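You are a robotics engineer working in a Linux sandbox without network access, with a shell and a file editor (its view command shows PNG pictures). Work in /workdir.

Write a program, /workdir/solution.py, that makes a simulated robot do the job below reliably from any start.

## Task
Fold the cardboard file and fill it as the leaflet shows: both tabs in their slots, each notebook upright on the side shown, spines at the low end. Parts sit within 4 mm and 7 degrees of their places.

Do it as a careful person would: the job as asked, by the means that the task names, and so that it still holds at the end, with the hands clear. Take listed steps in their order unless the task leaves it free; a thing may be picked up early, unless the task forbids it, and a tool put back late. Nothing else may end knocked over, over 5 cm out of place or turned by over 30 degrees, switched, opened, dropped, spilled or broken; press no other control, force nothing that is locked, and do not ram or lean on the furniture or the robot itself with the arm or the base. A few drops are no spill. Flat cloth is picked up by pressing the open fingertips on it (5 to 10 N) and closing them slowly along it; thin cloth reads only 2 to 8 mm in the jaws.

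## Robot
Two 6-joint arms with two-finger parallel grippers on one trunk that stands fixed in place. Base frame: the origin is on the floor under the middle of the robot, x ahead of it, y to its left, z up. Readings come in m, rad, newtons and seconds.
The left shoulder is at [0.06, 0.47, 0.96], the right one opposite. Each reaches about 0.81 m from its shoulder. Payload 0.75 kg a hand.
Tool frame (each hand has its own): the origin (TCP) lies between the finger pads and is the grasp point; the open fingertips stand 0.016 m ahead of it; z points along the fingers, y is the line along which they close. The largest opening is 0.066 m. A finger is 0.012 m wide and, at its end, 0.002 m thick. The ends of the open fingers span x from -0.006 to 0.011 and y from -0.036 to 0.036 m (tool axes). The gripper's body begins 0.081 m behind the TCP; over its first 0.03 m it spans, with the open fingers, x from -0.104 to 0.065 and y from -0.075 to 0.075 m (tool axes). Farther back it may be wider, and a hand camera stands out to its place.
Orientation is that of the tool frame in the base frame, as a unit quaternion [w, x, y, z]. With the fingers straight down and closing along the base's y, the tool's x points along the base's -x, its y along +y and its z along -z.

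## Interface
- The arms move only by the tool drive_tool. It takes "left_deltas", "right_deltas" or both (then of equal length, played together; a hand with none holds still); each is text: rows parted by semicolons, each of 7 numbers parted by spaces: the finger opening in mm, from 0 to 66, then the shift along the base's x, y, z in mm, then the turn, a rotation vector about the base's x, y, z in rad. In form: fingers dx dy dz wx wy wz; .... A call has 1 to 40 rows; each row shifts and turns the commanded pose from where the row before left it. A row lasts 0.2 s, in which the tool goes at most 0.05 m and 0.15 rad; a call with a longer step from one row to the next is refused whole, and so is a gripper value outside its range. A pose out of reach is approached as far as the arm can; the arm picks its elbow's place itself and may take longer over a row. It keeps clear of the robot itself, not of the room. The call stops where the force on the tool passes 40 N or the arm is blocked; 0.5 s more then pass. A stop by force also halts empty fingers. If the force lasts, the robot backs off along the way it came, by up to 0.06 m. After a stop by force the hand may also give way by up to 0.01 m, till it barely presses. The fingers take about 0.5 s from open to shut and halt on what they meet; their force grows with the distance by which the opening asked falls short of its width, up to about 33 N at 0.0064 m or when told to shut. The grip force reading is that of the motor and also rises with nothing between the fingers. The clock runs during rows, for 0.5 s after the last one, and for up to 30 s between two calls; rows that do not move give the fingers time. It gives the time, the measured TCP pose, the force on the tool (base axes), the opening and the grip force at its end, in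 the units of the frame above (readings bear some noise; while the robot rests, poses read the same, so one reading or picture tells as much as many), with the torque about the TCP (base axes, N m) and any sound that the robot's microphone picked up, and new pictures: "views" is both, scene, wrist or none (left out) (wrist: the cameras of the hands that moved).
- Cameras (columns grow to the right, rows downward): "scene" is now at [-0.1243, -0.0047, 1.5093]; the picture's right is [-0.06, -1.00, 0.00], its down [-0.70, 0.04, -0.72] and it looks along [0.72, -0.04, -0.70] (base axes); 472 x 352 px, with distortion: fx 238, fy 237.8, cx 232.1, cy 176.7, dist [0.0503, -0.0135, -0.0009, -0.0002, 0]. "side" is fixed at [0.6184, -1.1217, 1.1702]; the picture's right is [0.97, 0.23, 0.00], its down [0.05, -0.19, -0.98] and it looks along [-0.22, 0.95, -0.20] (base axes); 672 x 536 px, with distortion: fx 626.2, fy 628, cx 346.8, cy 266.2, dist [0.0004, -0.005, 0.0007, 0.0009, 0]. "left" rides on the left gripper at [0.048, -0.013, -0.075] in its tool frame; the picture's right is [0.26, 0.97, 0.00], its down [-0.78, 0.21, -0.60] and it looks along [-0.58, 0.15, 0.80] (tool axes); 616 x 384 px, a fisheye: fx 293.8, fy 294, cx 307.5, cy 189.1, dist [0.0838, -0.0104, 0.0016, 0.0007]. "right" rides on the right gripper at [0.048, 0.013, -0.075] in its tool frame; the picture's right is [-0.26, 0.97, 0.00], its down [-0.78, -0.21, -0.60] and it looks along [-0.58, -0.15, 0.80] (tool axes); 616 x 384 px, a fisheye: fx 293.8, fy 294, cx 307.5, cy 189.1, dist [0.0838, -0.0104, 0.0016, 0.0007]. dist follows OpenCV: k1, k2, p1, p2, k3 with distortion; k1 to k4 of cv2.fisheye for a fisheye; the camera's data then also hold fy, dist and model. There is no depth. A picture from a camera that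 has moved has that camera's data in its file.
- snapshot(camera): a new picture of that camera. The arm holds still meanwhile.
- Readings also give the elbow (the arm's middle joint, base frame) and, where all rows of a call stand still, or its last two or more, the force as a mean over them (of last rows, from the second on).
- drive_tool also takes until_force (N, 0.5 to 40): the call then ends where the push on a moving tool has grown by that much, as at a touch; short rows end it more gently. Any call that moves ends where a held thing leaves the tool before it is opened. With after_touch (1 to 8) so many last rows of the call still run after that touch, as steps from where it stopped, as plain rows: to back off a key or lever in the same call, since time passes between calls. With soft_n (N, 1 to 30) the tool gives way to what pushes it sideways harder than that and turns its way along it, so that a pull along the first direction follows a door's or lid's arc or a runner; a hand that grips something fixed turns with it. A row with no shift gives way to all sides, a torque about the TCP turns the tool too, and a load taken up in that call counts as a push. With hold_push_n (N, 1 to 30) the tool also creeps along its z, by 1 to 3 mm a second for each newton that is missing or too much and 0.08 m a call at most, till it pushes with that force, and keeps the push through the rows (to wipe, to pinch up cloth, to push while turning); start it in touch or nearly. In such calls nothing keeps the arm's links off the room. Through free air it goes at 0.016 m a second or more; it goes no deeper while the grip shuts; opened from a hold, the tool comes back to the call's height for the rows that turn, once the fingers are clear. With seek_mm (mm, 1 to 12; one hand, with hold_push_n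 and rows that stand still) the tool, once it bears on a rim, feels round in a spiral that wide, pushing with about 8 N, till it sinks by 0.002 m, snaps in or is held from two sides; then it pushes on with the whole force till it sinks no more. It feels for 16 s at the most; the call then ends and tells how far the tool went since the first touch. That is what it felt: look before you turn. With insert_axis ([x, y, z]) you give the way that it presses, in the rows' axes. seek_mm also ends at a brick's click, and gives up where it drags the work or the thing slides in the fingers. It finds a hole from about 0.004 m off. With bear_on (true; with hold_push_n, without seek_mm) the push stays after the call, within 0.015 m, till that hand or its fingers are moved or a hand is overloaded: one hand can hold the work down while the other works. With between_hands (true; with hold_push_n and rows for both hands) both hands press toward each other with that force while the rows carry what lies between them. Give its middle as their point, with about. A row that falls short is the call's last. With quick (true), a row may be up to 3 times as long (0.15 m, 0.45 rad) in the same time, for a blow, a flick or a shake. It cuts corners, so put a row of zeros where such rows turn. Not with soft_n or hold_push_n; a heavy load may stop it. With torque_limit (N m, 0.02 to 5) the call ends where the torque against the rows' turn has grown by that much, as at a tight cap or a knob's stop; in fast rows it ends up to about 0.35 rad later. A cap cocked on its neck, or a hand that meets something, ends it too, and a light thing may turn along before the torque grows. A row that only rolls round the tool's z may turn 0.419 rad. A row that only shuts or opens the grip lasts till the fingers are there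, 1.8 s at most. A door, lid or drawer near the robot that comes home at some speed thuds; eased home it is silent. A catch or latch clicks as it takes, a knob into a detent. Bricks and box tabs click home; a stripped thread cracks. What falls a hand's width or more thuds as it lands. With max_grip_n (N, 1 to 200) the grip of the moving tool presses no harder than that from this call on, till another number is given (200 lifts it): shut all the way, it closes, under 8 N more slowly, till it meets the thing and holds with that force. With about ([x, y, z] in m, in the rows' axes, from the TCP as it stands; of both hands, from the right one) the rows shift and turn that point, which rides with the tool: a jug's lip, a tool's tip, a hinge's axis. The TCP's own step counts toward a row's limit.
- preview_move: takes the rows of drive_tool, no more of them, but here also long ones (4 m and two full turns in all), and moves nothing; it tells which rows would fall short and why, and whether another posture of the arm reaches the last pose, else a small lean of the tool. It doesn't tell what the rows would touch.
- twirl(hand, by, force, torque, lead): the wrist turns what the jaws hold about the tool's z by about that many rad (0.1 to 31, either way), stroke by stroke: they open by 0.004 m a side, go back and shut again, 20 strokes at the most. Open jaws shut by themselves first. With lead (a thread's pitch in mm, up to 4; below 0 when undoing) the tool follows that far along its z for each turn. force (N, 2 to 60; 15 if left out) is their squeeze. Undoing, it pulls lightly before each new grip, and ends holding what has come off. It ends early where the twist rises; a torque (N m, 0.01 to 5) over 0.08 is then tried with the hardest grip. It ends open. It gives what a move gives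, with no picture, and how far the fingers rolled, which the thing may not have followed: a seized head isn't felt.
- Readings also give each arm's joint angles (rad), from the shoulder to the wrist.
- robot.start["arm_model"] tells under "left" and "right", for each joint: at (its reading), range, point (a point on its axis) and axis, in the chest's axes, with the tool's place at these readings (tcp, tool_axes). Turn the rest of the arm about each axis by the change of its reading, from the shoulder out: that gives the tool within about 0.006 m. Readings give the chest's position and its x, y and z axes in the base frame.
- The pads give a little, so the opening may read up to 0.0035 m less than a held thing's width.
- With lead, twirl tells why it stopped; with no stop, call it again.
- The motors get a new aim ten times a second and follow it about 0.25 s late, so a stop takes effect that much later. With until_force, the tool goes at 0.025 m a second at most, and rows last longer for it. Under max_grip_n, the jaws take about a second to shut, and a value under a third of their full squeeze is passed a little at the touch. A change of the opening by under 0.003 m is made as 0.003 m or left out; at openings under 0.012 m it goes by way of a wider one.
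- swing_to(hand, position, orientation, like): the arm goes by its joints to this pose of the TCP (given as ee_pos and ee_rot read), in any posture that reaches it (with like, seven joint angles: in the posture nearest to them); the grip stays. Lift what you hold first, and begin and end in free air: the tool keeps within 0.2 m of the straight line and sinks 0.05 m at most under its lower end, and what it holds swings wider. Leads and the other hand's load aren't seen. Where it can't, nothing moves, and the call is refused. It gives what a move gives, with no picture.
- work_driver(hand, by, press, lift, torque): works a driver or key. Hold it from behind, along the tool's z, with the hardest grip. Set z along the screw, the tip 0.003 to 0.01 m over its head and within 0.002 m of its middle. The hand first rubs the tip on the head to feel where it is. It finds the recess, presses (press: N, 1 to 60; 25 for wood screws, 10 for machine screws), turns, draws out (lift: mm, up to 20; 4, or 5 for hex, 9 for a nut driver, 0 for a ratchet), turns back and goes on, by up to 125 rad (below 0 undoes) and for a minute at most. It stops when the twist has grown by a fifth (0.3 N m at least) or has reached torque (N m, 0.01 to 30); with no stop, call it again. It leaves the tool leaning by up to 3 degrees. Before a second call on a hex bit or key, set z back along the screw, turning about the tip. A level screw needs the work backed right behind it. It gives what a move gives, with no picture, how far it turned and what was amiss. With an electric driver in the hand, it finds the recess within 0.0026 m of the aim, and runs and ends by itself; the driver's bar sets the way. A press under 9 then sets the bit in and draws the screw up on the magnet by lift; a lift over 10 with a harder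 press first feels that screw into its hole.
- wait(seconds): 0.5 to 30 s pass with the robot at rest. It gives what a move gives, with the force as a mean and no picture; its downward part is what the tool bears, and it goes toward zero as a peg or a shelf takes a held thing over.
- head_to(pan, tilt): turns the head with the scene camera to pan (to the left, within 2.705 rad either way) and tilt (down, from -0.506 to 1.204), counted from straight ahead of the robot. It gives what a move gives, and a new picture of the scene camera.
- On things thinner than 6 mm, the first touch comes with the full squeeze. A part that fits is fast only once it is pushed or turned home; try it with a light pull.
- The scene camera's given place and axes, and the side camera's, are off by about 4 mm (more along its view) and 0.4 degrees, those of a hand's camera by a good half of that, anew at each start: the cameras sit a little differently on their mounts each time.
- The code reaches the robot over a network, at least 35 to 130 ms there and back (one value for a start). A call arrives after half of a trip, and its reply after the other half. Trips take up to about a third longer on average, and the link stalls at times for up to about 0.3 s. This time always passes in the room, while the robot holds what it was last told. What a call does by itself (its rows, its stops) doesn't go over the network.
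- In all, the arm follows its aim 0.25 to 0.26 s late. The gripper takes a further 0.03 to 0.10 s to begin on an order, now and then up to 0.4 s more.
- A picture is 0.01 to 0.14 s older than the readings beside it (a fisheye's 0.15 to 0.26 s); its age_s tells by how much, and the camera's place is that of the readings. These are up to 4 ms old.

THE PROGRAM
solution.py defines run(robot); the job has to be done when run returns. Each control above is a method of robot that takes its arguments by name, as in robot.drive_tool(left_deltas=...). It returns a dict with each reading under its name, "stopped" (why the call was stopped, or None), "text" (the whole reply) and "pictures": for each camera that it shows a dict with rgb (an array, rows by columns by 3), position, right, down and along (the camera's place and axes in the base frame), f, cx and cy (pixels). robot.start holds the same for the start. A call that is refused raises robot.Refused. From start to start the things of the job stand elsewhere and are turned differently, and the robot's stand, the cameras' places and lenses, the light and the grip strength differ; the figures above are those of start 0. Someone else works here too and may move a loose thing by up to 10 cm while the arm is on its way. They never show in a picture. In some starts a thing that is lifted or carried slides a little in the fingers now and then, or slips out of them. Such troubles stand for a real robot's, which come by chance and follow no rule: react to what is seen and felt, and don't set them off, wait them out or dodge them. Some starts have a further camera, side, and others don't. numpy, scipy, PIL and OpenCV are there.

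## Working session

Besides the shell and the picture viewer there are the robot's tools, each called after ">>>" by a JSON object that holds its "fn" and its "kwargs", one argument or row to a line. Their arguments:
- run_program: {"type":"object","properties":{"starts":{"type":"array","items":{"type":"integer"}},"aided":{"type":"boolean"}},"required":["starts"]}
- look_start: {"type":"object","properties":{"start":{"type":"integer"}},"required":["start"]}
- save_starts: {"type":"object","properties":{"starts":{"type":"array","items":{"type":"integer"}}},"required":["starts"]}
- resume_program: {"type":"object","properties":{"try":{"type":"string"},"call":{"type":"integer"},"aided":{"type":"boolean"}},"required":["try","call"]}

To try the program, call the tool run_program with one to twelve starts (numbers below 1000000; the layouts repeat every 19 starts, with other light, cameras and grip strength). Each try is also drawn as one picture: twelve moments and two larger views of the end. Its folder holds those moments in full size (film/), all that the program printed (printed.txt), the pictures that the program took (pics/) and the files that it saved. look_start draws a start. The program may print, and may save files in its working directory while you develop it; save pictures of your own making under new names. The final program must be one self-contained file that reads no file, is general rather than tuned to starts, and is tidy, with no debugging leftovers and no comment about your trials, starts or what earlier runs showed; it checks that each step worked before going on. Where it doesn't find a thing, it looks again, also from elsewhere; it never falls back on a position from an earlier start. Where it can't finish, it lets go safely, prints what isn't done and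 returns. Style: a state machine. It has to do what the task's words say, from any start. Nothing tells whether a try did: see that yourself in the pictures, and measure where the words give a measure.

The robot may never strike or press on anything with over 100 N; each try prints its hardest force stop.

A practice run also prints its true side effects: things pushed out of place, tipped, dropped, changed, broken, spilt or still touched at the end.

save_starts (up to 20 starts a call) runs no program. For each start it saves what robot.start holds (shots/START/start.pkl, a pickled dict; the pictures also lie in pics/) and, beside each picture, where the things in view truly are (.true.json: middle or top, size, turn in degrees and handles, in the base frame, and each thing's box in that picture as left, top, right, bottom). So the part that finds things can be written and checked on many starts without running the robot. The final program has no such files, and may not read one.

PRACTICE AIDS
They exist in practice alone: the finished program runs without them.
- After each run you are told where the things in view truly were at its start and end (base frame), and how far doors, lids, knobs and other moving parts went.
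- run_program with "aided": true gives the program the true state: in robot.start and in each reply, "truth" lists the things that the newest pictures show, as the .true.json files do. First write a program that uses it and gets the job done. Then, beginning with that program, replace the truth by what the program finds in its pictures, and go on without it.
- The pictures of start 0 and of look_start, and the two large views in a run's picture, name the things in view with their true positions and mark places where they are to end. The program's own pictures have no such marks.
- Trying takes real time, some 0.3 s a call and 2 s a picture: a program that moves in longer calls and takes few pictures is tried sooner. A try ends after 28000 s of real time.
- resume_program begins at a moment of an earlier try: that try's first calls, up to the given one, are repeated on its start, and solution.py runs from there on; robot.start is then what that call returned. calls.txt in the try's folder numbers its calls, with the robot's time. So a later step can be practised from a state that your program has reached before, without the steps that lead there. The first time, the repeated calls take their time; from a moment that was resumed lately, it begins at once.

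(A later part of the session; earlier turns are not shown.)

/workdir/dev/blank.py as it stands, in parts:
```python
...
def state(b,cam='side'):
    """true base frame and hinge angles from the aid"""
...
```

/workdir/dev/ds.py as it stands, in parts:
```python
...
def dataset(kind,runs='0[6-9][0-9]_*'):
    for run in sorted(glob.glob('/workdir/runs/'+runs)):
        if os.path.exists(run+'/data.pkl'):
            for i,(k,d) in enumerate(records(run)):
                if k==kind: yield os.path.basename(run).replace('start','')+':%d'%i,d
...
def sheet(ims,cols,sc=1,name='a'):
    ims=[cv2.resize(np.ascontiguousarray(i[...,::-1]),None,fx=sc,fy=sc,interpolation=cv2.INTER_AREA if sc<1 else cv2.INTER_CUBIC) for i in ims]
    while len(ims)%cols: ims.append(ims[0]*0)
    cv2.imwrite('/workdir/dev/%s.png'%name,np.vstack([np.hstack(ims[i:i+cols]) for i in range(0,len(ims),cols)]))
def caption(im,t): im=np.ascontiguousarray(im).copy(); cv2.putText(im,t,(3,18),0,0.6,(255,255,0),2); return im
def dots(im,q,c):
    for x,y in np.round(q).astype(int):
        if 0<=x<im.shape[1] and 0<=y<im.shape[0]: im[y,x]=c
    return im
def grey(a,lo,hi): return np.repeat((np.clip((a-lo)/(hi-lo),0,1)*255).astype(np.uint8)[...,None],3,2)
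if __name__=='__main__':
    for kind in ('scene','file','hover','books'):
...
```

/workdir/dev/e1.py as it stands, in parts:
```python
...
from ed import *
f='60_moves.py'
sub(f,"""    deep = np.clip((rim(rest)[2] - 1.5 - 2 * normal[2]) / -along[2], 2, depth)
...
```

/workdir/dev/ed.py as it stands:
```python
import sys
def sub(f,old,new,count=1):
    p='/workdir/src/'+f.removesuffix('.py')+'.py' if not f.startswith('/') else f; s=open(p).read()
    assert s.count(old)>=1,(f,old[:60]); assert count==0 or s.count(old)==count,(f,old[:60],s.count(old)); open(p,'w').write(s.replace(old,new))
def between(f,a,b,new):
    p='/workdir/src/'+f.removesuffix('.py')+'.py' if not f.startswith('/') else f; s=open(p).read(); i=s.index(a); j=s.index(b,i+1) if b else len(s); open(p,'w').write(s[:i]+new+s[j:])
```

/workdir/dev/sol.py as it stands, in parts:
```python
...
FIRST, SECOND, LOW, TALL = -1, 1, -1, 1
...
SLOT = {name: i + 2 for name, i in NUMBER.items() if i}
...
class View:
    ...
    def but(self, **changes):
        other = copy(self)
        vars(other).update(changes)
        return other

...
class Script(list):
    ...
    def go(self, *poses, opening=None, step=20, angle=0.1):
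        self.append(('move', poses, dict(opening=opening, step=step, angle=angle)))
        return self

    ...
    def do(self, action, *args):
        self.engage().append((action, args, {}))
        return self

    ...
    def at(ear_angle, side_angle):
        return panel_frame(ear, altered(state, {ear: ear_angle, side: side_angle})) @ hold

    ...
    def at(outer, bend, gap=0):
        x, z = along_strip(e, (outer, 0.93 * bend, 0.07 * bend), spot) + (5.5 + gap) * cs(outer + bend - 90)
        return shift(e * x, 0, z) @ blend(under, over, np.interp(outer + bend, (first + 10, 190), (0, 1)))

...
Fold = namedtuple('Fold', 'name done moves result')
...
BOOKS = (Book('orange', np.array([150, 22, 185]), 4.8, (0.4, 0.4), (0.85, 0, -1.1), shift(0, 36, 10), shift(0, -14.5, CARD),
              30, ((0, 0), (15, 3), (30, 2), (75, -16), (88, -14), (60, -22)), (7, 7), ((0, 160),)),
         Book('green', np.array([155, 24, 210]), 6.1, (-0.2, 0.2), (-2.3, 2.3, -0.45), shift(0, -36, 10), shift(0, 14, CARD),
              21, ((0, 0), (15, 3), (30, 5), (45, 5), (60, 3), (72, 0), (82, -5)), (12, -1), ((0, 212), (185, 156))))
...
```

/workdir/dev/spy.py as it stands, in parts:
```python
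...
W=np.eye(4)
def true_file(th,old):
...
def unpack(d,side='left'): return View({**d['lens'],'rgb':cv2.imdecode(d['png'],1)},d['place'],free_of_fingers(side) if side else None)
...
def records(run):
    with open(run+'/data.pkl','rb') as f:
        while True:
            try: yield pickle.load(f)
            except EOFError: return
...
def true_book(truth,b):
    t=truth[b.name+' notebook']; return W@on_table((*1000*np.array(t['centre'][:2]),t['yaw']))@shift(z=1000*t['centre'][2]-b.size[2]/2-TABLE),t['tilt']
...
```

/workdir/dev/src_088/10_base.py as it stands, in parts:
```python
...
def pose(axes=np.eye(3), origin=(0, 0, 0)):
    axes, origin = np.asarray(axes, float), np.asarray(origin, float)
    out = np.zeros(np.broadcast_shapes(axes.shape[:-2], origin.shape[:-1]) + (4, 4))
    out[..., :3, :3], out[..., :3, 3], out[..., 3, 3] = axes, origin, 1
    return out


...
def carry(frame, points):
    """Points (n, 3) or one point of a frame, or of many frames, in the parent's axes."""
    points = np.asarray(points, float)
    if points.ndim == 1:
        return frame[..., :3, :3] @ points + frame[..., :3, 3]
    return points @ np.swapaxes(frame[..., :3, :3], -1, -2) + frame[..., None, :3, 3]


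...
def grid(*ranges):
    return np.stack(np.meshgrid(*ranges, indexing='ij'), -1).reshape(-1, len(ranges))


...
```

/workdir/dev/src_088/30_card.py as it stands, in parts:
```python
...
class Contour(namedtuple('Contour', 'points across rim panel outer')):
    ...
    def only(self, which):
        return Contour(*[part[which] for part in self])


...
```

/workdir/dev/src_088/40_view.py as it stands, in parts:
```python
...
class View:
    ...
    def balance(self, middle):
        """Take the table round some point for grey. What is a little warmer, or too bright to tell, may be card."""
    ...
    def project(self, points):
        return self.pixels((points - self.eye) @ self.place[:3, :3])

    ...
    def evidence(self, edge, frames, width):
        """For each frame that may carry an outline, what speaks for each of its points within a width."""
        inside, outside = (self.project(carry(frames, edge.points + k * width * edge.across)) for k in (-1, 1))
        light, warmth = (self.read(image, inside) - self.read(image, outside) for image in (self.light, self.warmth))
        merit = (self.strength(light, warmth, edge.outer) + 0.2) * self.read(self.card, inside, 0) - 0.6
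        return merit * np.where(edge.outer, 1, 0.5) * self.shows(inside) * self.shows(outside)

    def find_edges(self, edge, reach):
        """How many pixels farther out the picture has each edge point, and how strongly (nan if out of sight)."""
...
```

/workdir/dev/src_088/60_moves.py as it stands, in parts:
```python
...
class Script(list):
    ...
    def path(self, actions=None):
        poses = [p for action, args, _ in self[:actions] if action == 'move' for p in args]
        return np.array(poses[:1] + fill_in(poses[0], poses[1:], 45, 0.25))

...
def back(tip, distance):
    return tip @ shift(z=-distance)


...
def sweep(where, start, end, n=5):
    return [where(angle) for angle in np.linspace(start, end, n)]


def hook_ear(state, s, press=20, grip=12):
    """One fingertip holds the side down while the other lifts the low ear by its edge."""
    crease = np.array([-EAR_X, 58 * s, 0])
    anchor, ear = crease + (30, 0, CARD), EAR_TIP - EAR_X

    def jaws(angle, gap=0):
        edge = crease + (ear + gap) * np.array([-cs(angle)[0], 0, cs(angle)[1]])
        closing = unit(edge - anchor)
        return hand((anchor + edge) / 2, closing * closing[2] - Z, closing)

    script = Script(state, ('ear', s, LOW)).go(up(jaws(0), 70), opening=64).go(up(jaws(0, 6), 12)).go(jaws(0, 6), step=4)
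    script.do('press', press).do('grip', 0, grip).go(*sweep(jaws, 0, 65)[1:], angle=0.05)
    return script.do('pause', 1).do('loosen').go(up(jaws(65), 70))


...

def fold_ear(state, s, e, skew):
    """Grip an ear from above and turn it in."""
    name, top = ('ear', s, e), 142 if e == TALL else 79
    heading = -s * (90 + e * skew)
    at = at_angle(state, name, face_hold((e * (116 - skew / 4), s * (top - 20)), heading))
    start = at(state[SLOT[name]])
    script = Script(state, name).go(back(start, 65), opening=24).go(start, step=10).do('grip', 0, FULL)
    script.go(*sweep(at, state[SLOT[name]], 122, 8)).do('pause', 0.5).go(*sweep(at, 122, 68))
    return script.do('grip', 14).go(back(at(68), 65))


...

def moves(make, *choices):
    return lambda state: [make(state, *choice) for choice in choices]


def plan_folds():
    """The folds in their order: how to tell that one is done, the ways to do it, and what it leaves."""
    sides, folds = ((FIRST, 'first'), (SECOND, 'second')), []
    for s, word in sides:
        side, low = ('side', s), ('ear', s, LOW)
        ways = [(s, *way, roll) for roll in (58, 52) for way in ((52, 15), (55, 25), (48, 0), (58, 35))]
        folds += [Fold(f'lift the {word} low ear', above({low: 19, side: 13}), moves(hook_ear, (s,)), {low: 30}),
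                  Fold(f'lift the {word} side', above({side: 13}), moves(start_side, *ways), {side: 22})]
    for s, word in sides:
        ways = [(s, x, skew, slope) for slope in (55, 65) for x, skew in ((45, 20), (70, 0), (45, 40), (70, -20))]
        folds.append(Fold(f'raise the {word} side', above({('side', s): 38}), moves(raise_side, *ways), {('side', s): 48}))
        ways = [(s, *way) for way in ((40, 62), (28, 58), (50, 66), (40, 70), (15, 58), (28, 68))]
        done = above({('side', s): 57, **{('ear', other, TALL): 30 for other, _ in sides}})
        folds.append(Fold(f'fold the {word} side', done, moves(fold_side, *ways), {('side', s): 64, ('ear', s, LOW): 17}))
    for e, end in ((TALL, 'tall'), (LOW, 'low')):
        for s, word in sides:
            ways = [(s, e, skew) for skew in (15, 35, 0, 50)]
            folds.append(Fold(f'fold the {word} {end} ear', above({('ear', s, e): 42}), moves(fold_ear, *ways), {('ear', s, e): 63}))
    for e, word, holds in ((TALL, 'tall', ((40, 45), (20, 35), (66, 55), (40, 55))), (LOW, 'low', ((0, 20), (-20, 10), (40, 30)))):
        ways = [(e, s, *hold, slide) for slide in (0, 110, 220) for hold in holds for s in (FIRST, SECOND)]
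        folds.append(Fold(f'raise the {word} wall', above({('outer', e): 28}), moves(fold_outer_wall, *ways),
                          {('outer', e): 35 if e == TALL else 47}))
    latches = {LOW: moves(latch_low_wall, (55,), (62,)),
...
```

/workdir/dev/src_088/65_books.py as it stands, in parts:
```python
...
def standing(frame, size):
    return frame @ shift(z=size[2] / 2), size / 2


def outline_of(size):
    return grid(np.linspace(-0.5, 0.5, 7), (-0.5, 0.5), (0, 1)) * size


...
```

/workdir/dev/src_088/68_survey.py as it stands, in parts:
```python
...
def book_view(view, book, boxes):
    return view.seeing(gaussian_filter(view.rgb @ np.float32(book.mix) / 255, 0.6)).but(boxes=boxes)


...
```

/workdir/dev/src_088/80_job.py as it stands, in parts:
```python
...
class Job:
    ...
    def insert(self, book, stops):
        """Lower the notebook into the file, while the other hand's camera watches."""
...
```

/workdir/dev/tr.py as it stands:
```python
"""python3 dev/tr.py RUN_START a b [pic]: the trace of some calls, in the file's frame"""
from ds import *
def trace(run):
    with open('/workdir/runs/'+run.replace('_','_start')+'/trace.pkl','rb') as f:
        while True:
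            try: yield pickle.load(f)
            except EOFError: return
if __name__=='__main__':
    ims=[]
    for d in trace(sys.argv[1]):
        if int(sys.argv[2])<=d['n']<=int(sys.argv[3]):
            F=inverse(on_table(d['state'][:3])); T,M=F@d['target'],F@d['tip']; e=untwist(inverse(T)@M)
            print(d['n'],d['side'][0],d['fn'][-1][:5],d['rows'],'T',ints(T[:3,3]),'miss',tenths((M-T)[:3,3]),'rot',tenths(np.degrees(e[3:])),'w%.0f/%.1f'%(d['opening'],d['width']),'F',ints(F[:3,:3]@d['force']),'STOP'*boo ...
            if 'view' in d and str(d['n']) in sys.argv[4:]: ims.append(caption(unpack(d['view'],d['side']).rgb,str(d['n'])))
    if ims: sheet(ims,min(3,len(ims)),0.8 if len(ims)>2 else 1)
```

>>> {"fn": "run_program", "kwargs": {
  "starts": [228],
  "aided": true
}}

```text
start 228: the program ran to its end; ended at 230 s after 88 calls; force stops 0; side effects: none; picture: runs/090_start228/film.png
truly, at the start (base frame, m): cardboard file middle [0.372, 0.171, 0.741], turned -71.0 degrees; orange notebook middle [0.638, -0.188, 0.842], turned 75.0 degrees; green notebook middle [0.708, -0.207, 0.855], turned 75.0 degrees; cardboard file first side middle [0.298, 0.133, 0.741], turned to -0.0 degrees (shut 90.0, open 0.0); cardboard file first side tall ear middle [0.322, 0.04, 0.741], turned to 0.0 degrees (shut 90.0, open 0.0); cardboard file tall outer wall middle [0.423, 0.022, 0.741], turned to 0.0 degrees (shut 90.0, open 0.0); cardboard file second side middle [0.452, 0.187, 0.741], turned to -0.0 degrees (shut 90.0, open 0.0); cardboard file first side low ear middle [0.281, 0.253, 0.741], turned to 0.0 degrees (shut 90.0, open 0.0); cardboard file second side tall ear middle [0.492, 0.099, 0.741], turned to 0.0 degrees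 (shut 90.0, open 0.0); cardboard file tall wall top middle [0.444, -0.039, 0.741], turned to -0.0 degrees (shut 90.0, open 0.0); cardboard file low outer wall middle [0.33, 0.291, 0.741], turned to 0.0 degrees (shut 90.0, open 0.0); cardboard file second side low ear middle [0.392, 0.291, 0.741], turned to 0.0 degrees (shut 90.0, open 0.0); cardboard file low wall top middle [0.32, 0.321, 0.741], turned to -0.0 degrees (shut 90.0, open 0.0); cardboard file tall inner wall middle [0.465, -0.098, 0.741], turned to -0.0 degrees (shut 90.0, open 0.0); cardboard file low inner wall middle [0.309, 0.351, 0.741], turned to -0.0 degrees (shut 90.0, open 0.0); file leaflet middle [0.635, 0.355, 0.873], turned -46.0 degrees
truly, at the end (base frame, m): cardboard file middle [0.359, 0.196, 0.742], turned -72.0 degrees; orange notebook middle [0.638, -0.188, 0.842], turned 75.0 degrees; green notebook middle [0.708, -0.207, 0.855], turned 75.0 degrees; cardboard file second side low ear middle [0.382, 0.316, 0.742], turned to 0.0 degrees (shut 90.0, open 0.0); cardboard file low outer wall middle [0.32, 0.316, 0.742], turned to 0.1 degrees (shut 90.0, open 0.0); cardboard file second side middle [0.44, 0.21, 0.742], turned to -0.0 degrees (shut 90.0, open 0.0); cardboard file low wall top middle [0.31, 0.347, 0.742], turned to -0.0 degrees (shut 90.0, open 0.0); cardboard file first side low ear middle [0.27, 0.28, 0.742], turned to 0.2 degrees (shut 90.0, open 0.0); cardboard file low inner wall middle [0.3, 0.377, 0.742], turned to 0.0 degrees (shut 90.0, open 0.0); cardboard file first side middle [0.285, 0.16, 0.742], turned to 0.1 degrees (shut 90.0, open 0.0); cardboard file second side tall ear middle [0.478, 0.122, 0.742], turned to 0.0 degrees (shut 90.0, open 0.0);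 file leaflet middle [0.635, 0.355, 0.873], turned -46.0 degrees; cardboard file first side tall ear middle [0.307, 0.066, 0.742], turned to 0.0 degrees (shut 90.0, open 0.0); cardboard file tall outer wall middle [0.408, 0.046, 0.742], turned to 0.0 degrees (shut 90.0, open 0.0); cardboard file tall wall top middle [0.428, -0.015, 0.742], turned to 0.0 degrees (shut 90.0, open 0.0); cardboard file tall inner wall middle [0.447, -0.074, 0.742], turned to -0.0 degrees (shut 90.0, open 0.0)
truly, parts that move: cardboard file first side turns from 90 (shut) to 0 (open) degrees: -0 at the start, -0 to 0.1 on the way, 0.1 at the end; cardboard file first side tall ear turns from 90 (shut) to 0 (open) degrees: 0 at the start, 0 to 0 on the way, 0 at the end; cardboard file tall outer wall turns from 90 (shut) to 0 (open) degrees: 0 at the start, 0 to 0 on the way, 0 at the end; cardboard file second side turns from 90 (shut) to 0 (open) degrees: -0 at the start, -0 to -0 on the way, -0 at the end; cardboard file first side low ear turns from 90 (shut) to 0 (open) degrees: 0 at the start, 0 to 0.2 on the way, 0.2 at the end; cardboard file second side tall ear turns from 90 (shut) to 0 (open) degrees: 0 at the start, 0 to 0 on the way, 0 at the end; cardboard file tall wall top turns from 90 (shut) to 0 (open) degrees: -0 at the start, -0 to -0 on the way, 0 at the end; cardboard file low outer wall turns from 90 (shut) to 0 (open) degrees: 0 at the start, 0 to 0.1 on the way, 0.1 at the end
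```

```bash
cd /workdir; python3 dev/tr.py 090_228 50 84 | grep -v swing
```

```text
51 l grip 1 T -93,-58,72 miss -0.7,0.4,-1.1 rot -0.0,0.0,0.1 w66/65.9 F 5,3,-3  
52 l grip 1 T -93,-58,72 miss -0.8,0.3,-1.0 rot -0.0,0.0,0.1 w64/65.9 F 5,3,-2  
53 l move 1 T -93,-58,72 miss -1.0,0.2,-1.0 rot -0.1,0.1,0.1 w64/65.9 F 5,3,-3  
54 l move 3 T -96,-58,13 miss -0.3,-0.6,0.1 rot 0.1,-0.0,0.0 w64/65.9 F 2,0,2  
55 l move 3 T -96,-58,2 miss -0.9,-0.5,0.1 rot 0.0,-0.0,-0.1 w64/65.9 F 0,2,7  
56 l press 4 T -96,-58,2 miss -1.2,-0.2,0.1 rot 0.0,0.0,-0.0 w64/65.8 F 0,-1,27  
57 l grip 1 T -96,-58,2 miss -3.4,-0.0,-0.3 rot -0.1,0.4,-0.1 w0/60.8 F -7,-2,37  
58 l move 12 T -85,-58,14 miss -0.4,-1.1,-6.4 rot 0.1,0.1,0.1 w0/17.0 F -2,0,11  
59 l pause 1 T -85,-58,14 miss -2.7,-1.9,-10.0 rot -0.8,0.3,0.0 w0/0.0 F 0,0,2  
60 l move 1 T -85,-58,19 miss -0.5,-0.1,-1.6 rot -0.3,-0.1,-0.0 w8/8.0 F 1,0,-4  
61 l move 4 T -85,-58,84 miss 0.3,-1.3,-1.0 rot -0.2,0.1,0.5 w8/8.0 F -1,0,-4  
62 l grip 1 T -85,-58,84 miss 0.2,-1.2,-0.2 rot -0.2,0.1,0.4 w66/65.9 F 1,1,-4  
64 l grip 1 T -80,-112,177 miss 0.7,-0.6,-2.1 rot -0.0,0.1,0.1 w66/65.9 F 5,2,-1  
66 l grip 1 T -101,55,236 miss 0.2,0.4,1.1 rot 0.0,0.1,0.0 w66/65.9 F -3,-7,-2  
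68 l grip 1 T 23,-132,238 miss -0.3,0.8,1.2 rot -0.1,-0.0,-0.0 w66/65.9 F -9,-1,-2  
71 l grip 1 T -93,-58,71 miss -0.6,-0.6,-1.1 rot -0.3,0.4,-0.4 w66/65.9 F 5,3,-2  
72 l grip 1 T -93,-58,71 miss -0.7,-0.7,-1.2 rot -0.2,0.3,-0.4 w64/65.9 F 5,3,-2  
73 l move 1 T -93,-58,71 miss -0.9,-0.7,-1.2 rot -0.2,0.4,-0.5 w64/65.9 F 5,3,-2  
74 l move 3 T -96,-58,14 miss -0.3,0.3,0.3 rot -0.1,-0.0,-0.1 w64/65.9 F 2,0,3  
75 l move 3 T -96,-58,1 miss -0.1,0.3,0.2 rot 0.2,0.0,-0.0 w64/65.9 F 2,0,10  
76 l press 4 T -96,-58,1 miss -0.5,0.5,0.2 rot 0.1,-0.1,-0.1 w64/65.6 F 1,0,26  
77 l grip 1 T -96,-58,1 miss -2.8,0.6,-0.1 rot -0.2,0.1,-0.0 w0/60.6 F -3,3,35  
78 l move 12 T -85,-58,14 miss -0.3,-0.6,-6.1 rot 0.1,0.1,-0.1 w0/17.9 F -2,0,11  
79 l pause 1 T -85,-58,14 miss -2.9,-2.1,-10.3 rot -0.7,0.3,0.0 w0/0.0 F -2,0,2  
80 l move 1 T -85,-58,19 miss -0.7,-0.4,-0.9 rot -0.3,-0.1,0.1 w8/8.0 F 0,1,-4  
81 l move 4 T -85,-58,84 miss 0.3,-0.7,-1.1 rot -0.2,0.0,0.3 w8/8.0 F 0,-1,-4  
82 l grip 1 T -85,-58,84 miss 1.5,-0.6,0.8 rot -0.1,0.1,0.5 w66/65.9 F -1,-1,-4  
84 l grip 1 T -138,-26,181 miss 0.0,-0.0,-1.0 rot 0.3,0.0,-0.3 w66/65.9 F 4,5,0  
```

```bash
cd /workdir; cat > dev/edit.py <<'EOF'
from ed import *
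sub('60_moves','def hook_ear(state, s, press=20, grip=12):','def hook_ear(state, s, press, grip):')
sub('60_moves',"script.do('press', press).do('grip', 0, grip).go(*sweep(jaws, 0, 65)[1:], angle=0.05)","script.do('press', press).do('grip', 38, grip).do('press', 20).go(*sweep(jaws, 0, 65)[1:], angle=0.05)")
sub('60_moves',"moves(hook_ear, (s,))","moves(hook_ear, (s, 9, 13), (s, 4, 16), (s, 14, 22))")
sub('60_moves','''def fold_ear(state, s, e, skew):
    """Grip an ear from above and turn it in."""''','''def fold_ear(state, s, e, skew, far=122, rest=68):
    """Grip an ear from above and turn it far enough to stay near an angle."""''')
sub('60_moves','''122, 8)).do('pause', 0.5).go(*sweep(at, 122, 68))
    return script.do('grip', 14).go(back(at(68), 65))''','''far, 8)).do('pause', 0.5).go(*sweep(at, far, rest))
    return script.do('grip', 14).go(back(at(rest), 65))''')
sub('60_moves','''        folds.append(Fold(f'fold the {word} side', done, moves(fold_side, *ways), {('side', s): 64, ('ear', s, LOW): 17}))
''','''        low, unbend = ('ear', s, LOW), [(s, LOW, skew, -8, 20) for skew in (15, 35, 0, 50)]
        folds += [Fold(f'ease back the {word} low ear', partial(out_of_the_way, low, done), moves(fold_ear, *unbend), {low: 22}),
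                  Fold(f'fold the {word} side', done, moves(fold_side, *ways), {('side', s): 64, low: 17})]
''')
sub('60_moves','''def moves(make, *choices):''','''def out_of_the_way(ear, side_folded, state):
    return state[SLOT[ear]] < 45 or side_folded(state)


def moves(make, *choices):''')
EOF
python3 dev/edit.py && python3 dev/build.py; grep -n "def press" -A12 src/55_arm.py; cat > dev/x.py <<'EOF'
from ds import *
ims=[]
for t,d in dataset('hover','088_*'):
    if isinstance(d['what'][0],str) or not d['ok']:
        v=unpack(d['view'],d['side'])
        if isinstance(d['what'][0],str): b=[x for x in BOOKS if x.name==d['what'][0]][0]; v=book_view(v,b,d['boxes']); e=v.trace(book_outline,b,d['what'][1])
        else: v=v.balance(d['state'][:2]); e=v.trace(contour,d['state'])
        e=e.only(e.outer); m=v.evidence(e,pose(origin=grid((0,-4,4),(0,-4,4),[0])),4); m2=v.evidence(e,pose(origin=grid((0,-2,2,4,-4),(0,-2,2,4,-4),[0])),2)
        print(t,d['doing'],d['ok'],np.count_nonzero(m[0]),(m.sum(1).max()/np.count_nonzero(m[0])).round(2),(m2.sum(1).max()/np.count_nonzero(m2[0])).round(2))
        if not d['ok']: im=v.rgb.copy(); q=v.project(e.points); k=m[m.sum(1).argmax()]; [dots(im,q[k>0]+o,(0,0,255)) for o in (0,1)]; [dots(im,q[k<0]+o,(255,0,255)) for o in (0,1)]; ims.append(caption(im,t))
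sheet(ims[:4],2)
EOF
python3 dev/x.py
```

```text
140:    def press(self, newtons):
141-        """Lean on what is under the fingertips."""
142-        tip, before = self.target, self.way
143-        torque = jacobian(self.side, self.goal).T @ (-newtons * Z) / 1000
144-        after = np.where(abs(GIVE * torque) > 0.001, np.sign(torque), before)
145-        rows = []
146-        for t in (0.25, 0.5, 0.75, 1):
147-            self.push, self.way = -t * newtons * Z, before + t * (after - before)
148-            rows.append(self.row(tip, self.opening))
149-        self.drive(rows)
150-
151-    def loosen(self):
152-        self.push = np.zeros(3)
088_230:68 orange:(15, 3),(0, 160),0(0.39) False 63 0.21 0.42
088_230:74 orange:(30, 2),(0, 160),0(0.60) False 54 0.07 0.46
088_232:54 orange:(15, 3),(0, 160),0(0.40) False 63 0.05 0.22
088_232:65 green:(30, 5),(0, 212),0(0.60) False 54 0.15 0.48
088_232:74 green:(45, 5),(0, 212),0(0.28) True 45 0.24 0.52
088_241:55 slide l 380,0,0 False 67 0.07 0.2
088_241:66 orange:(75, -16),(0, 160),3(0.31) True 9 0.38 0.43
088_241:74 green:(82, -5),(0, 212),2(0.31) True 8 0.46 0.52
```

View /workdir/dev/a.png

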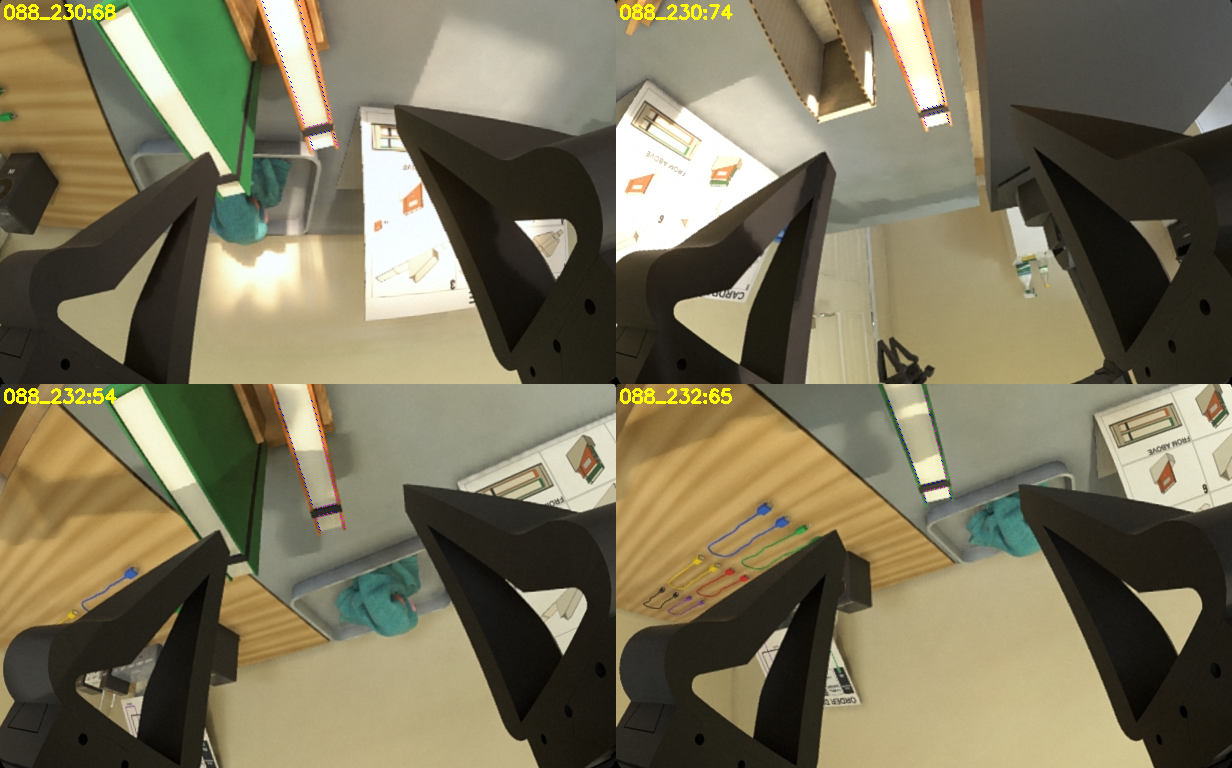

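```bash
cd /workdir; cat > dev/vv.py <<'EOF'
"""python3 dev/vv.py tag[/view]...: crops with the true (file) or expected (book) outline"""
from ds import *
import spy
def crop(v,P,size=240,sc=1.5):
    c=np.clip(np.median(P,0).astype(int)-size//2,0,(616-size,384-size)); return cv2.resize(v.rgb[c[1]:c[1]+size,c[0]:c[0]+size],None,fx=sc,fy=sc,interpolation=cv2.INTER_CUBIC),lambda P:(P-c+.5)*sc-.5
def overlay(v,w,e,t,P=None):
    m,pk=w.find_edges(e,3); Q=v.project(e.points); im,f=crop(v,Q if P is None else P)
    for (x,y),g,n in zip(f(Q),(pk>.25)&(abs(m)<1.6),np.isnan(pk)):
        if not n: cv2.circle(im,(int(round(x)),int(round(y))),1,(0,0,255) if g else (255,0,255),-1)
    return caption(im,t)
def load(tag):
    R=list(records('/workdir/runs/'+tag.split(':')[0].replace('_','_start')))
    for k,d in R:
        if k=='W': spy.W[:]=d['W']
    return R[int(tag.split(':')[1])]
if __name__=='__main__':
    ims=[]
    for a in sys.argv[1:]:
        tag,*which=a.rstrip('f').split('/'); k,d=load(tag)
        for i,p in enumerate(d['views'] if 'views' in d else [d['view']]):
            if which and str(i) not in which[0]: continue
            v=unpack(p,d['side'])
            if k=='book' and not a.endswith('f'):
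                b=[x for x in BOOKS if x.name==d['book']][0]; T=d['found'] if d['found'] is not None else true_book(d['truth'],b)[0]; w=book_view(v,b,d['boxes']); e=w.trace(book_outline,b,T); P=v.project(carry(T,outline_of(b.size)))
            else:
                st=d['true'] if 'true' in d else true_file(d['truth'],d['state'])[0]; boxes=d['boxes']
                if k=='book': b=[x for x in BOOKS if x.name==d['book']][0]; boxes=[*d['filed'].values(),*d['arm'],standing(d['frame'],b.size)]
                w=v.balance(st[:2]).but(boxes=boxes); e=w.trace(contour,st); P=None
            ims.append(overlay(v,w,e,a[4:],P))
    sheet(ims,4)
EOF
python3 - <<'EOF'
import sys; sys.path.insert(0,'/workdir/dev')
from ds import *
for r in ('241','230','232'):
    print(r,' '.join('%d%s%s'%(i,k[0],'!'*(d.get('found',1) is None)) for i,(k,d) in enumerate(records('/workdir/runs/088_start'+r)) if i>50))
EOF
python3 dev/vv.py 088_241:55 088_241:56/012 088_241:57/01 088_241:61/01
```

```text
241 51h 52f 53h 54f 55h 56f! 57f! 58f 59f 60f 61b! 62f 63b! 64f 65b 66h 67b 68b 69b 70b 71f 72b 73b 74h 75b 76b 77b 78f 79b 80b
230 51h 52f 53h 54f 55h 56f 57h 58f 59h 60f 61h 62f 63h 64f 65h 66f 67b 68h 69f 70b 71b! 72f 73b 74h 75f 76b 77b! 78f 79b! 80f 81b! 82f
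232 51h 52f 53b 54h 55f 56b 57b 58b 59b 60b 61b 62f 63b 64b 65h 66f 67b 68b 69b 70b 71f 72b 73b 74h 75b 76b 77b 78b 79b 80b 81f 82b 83b
```

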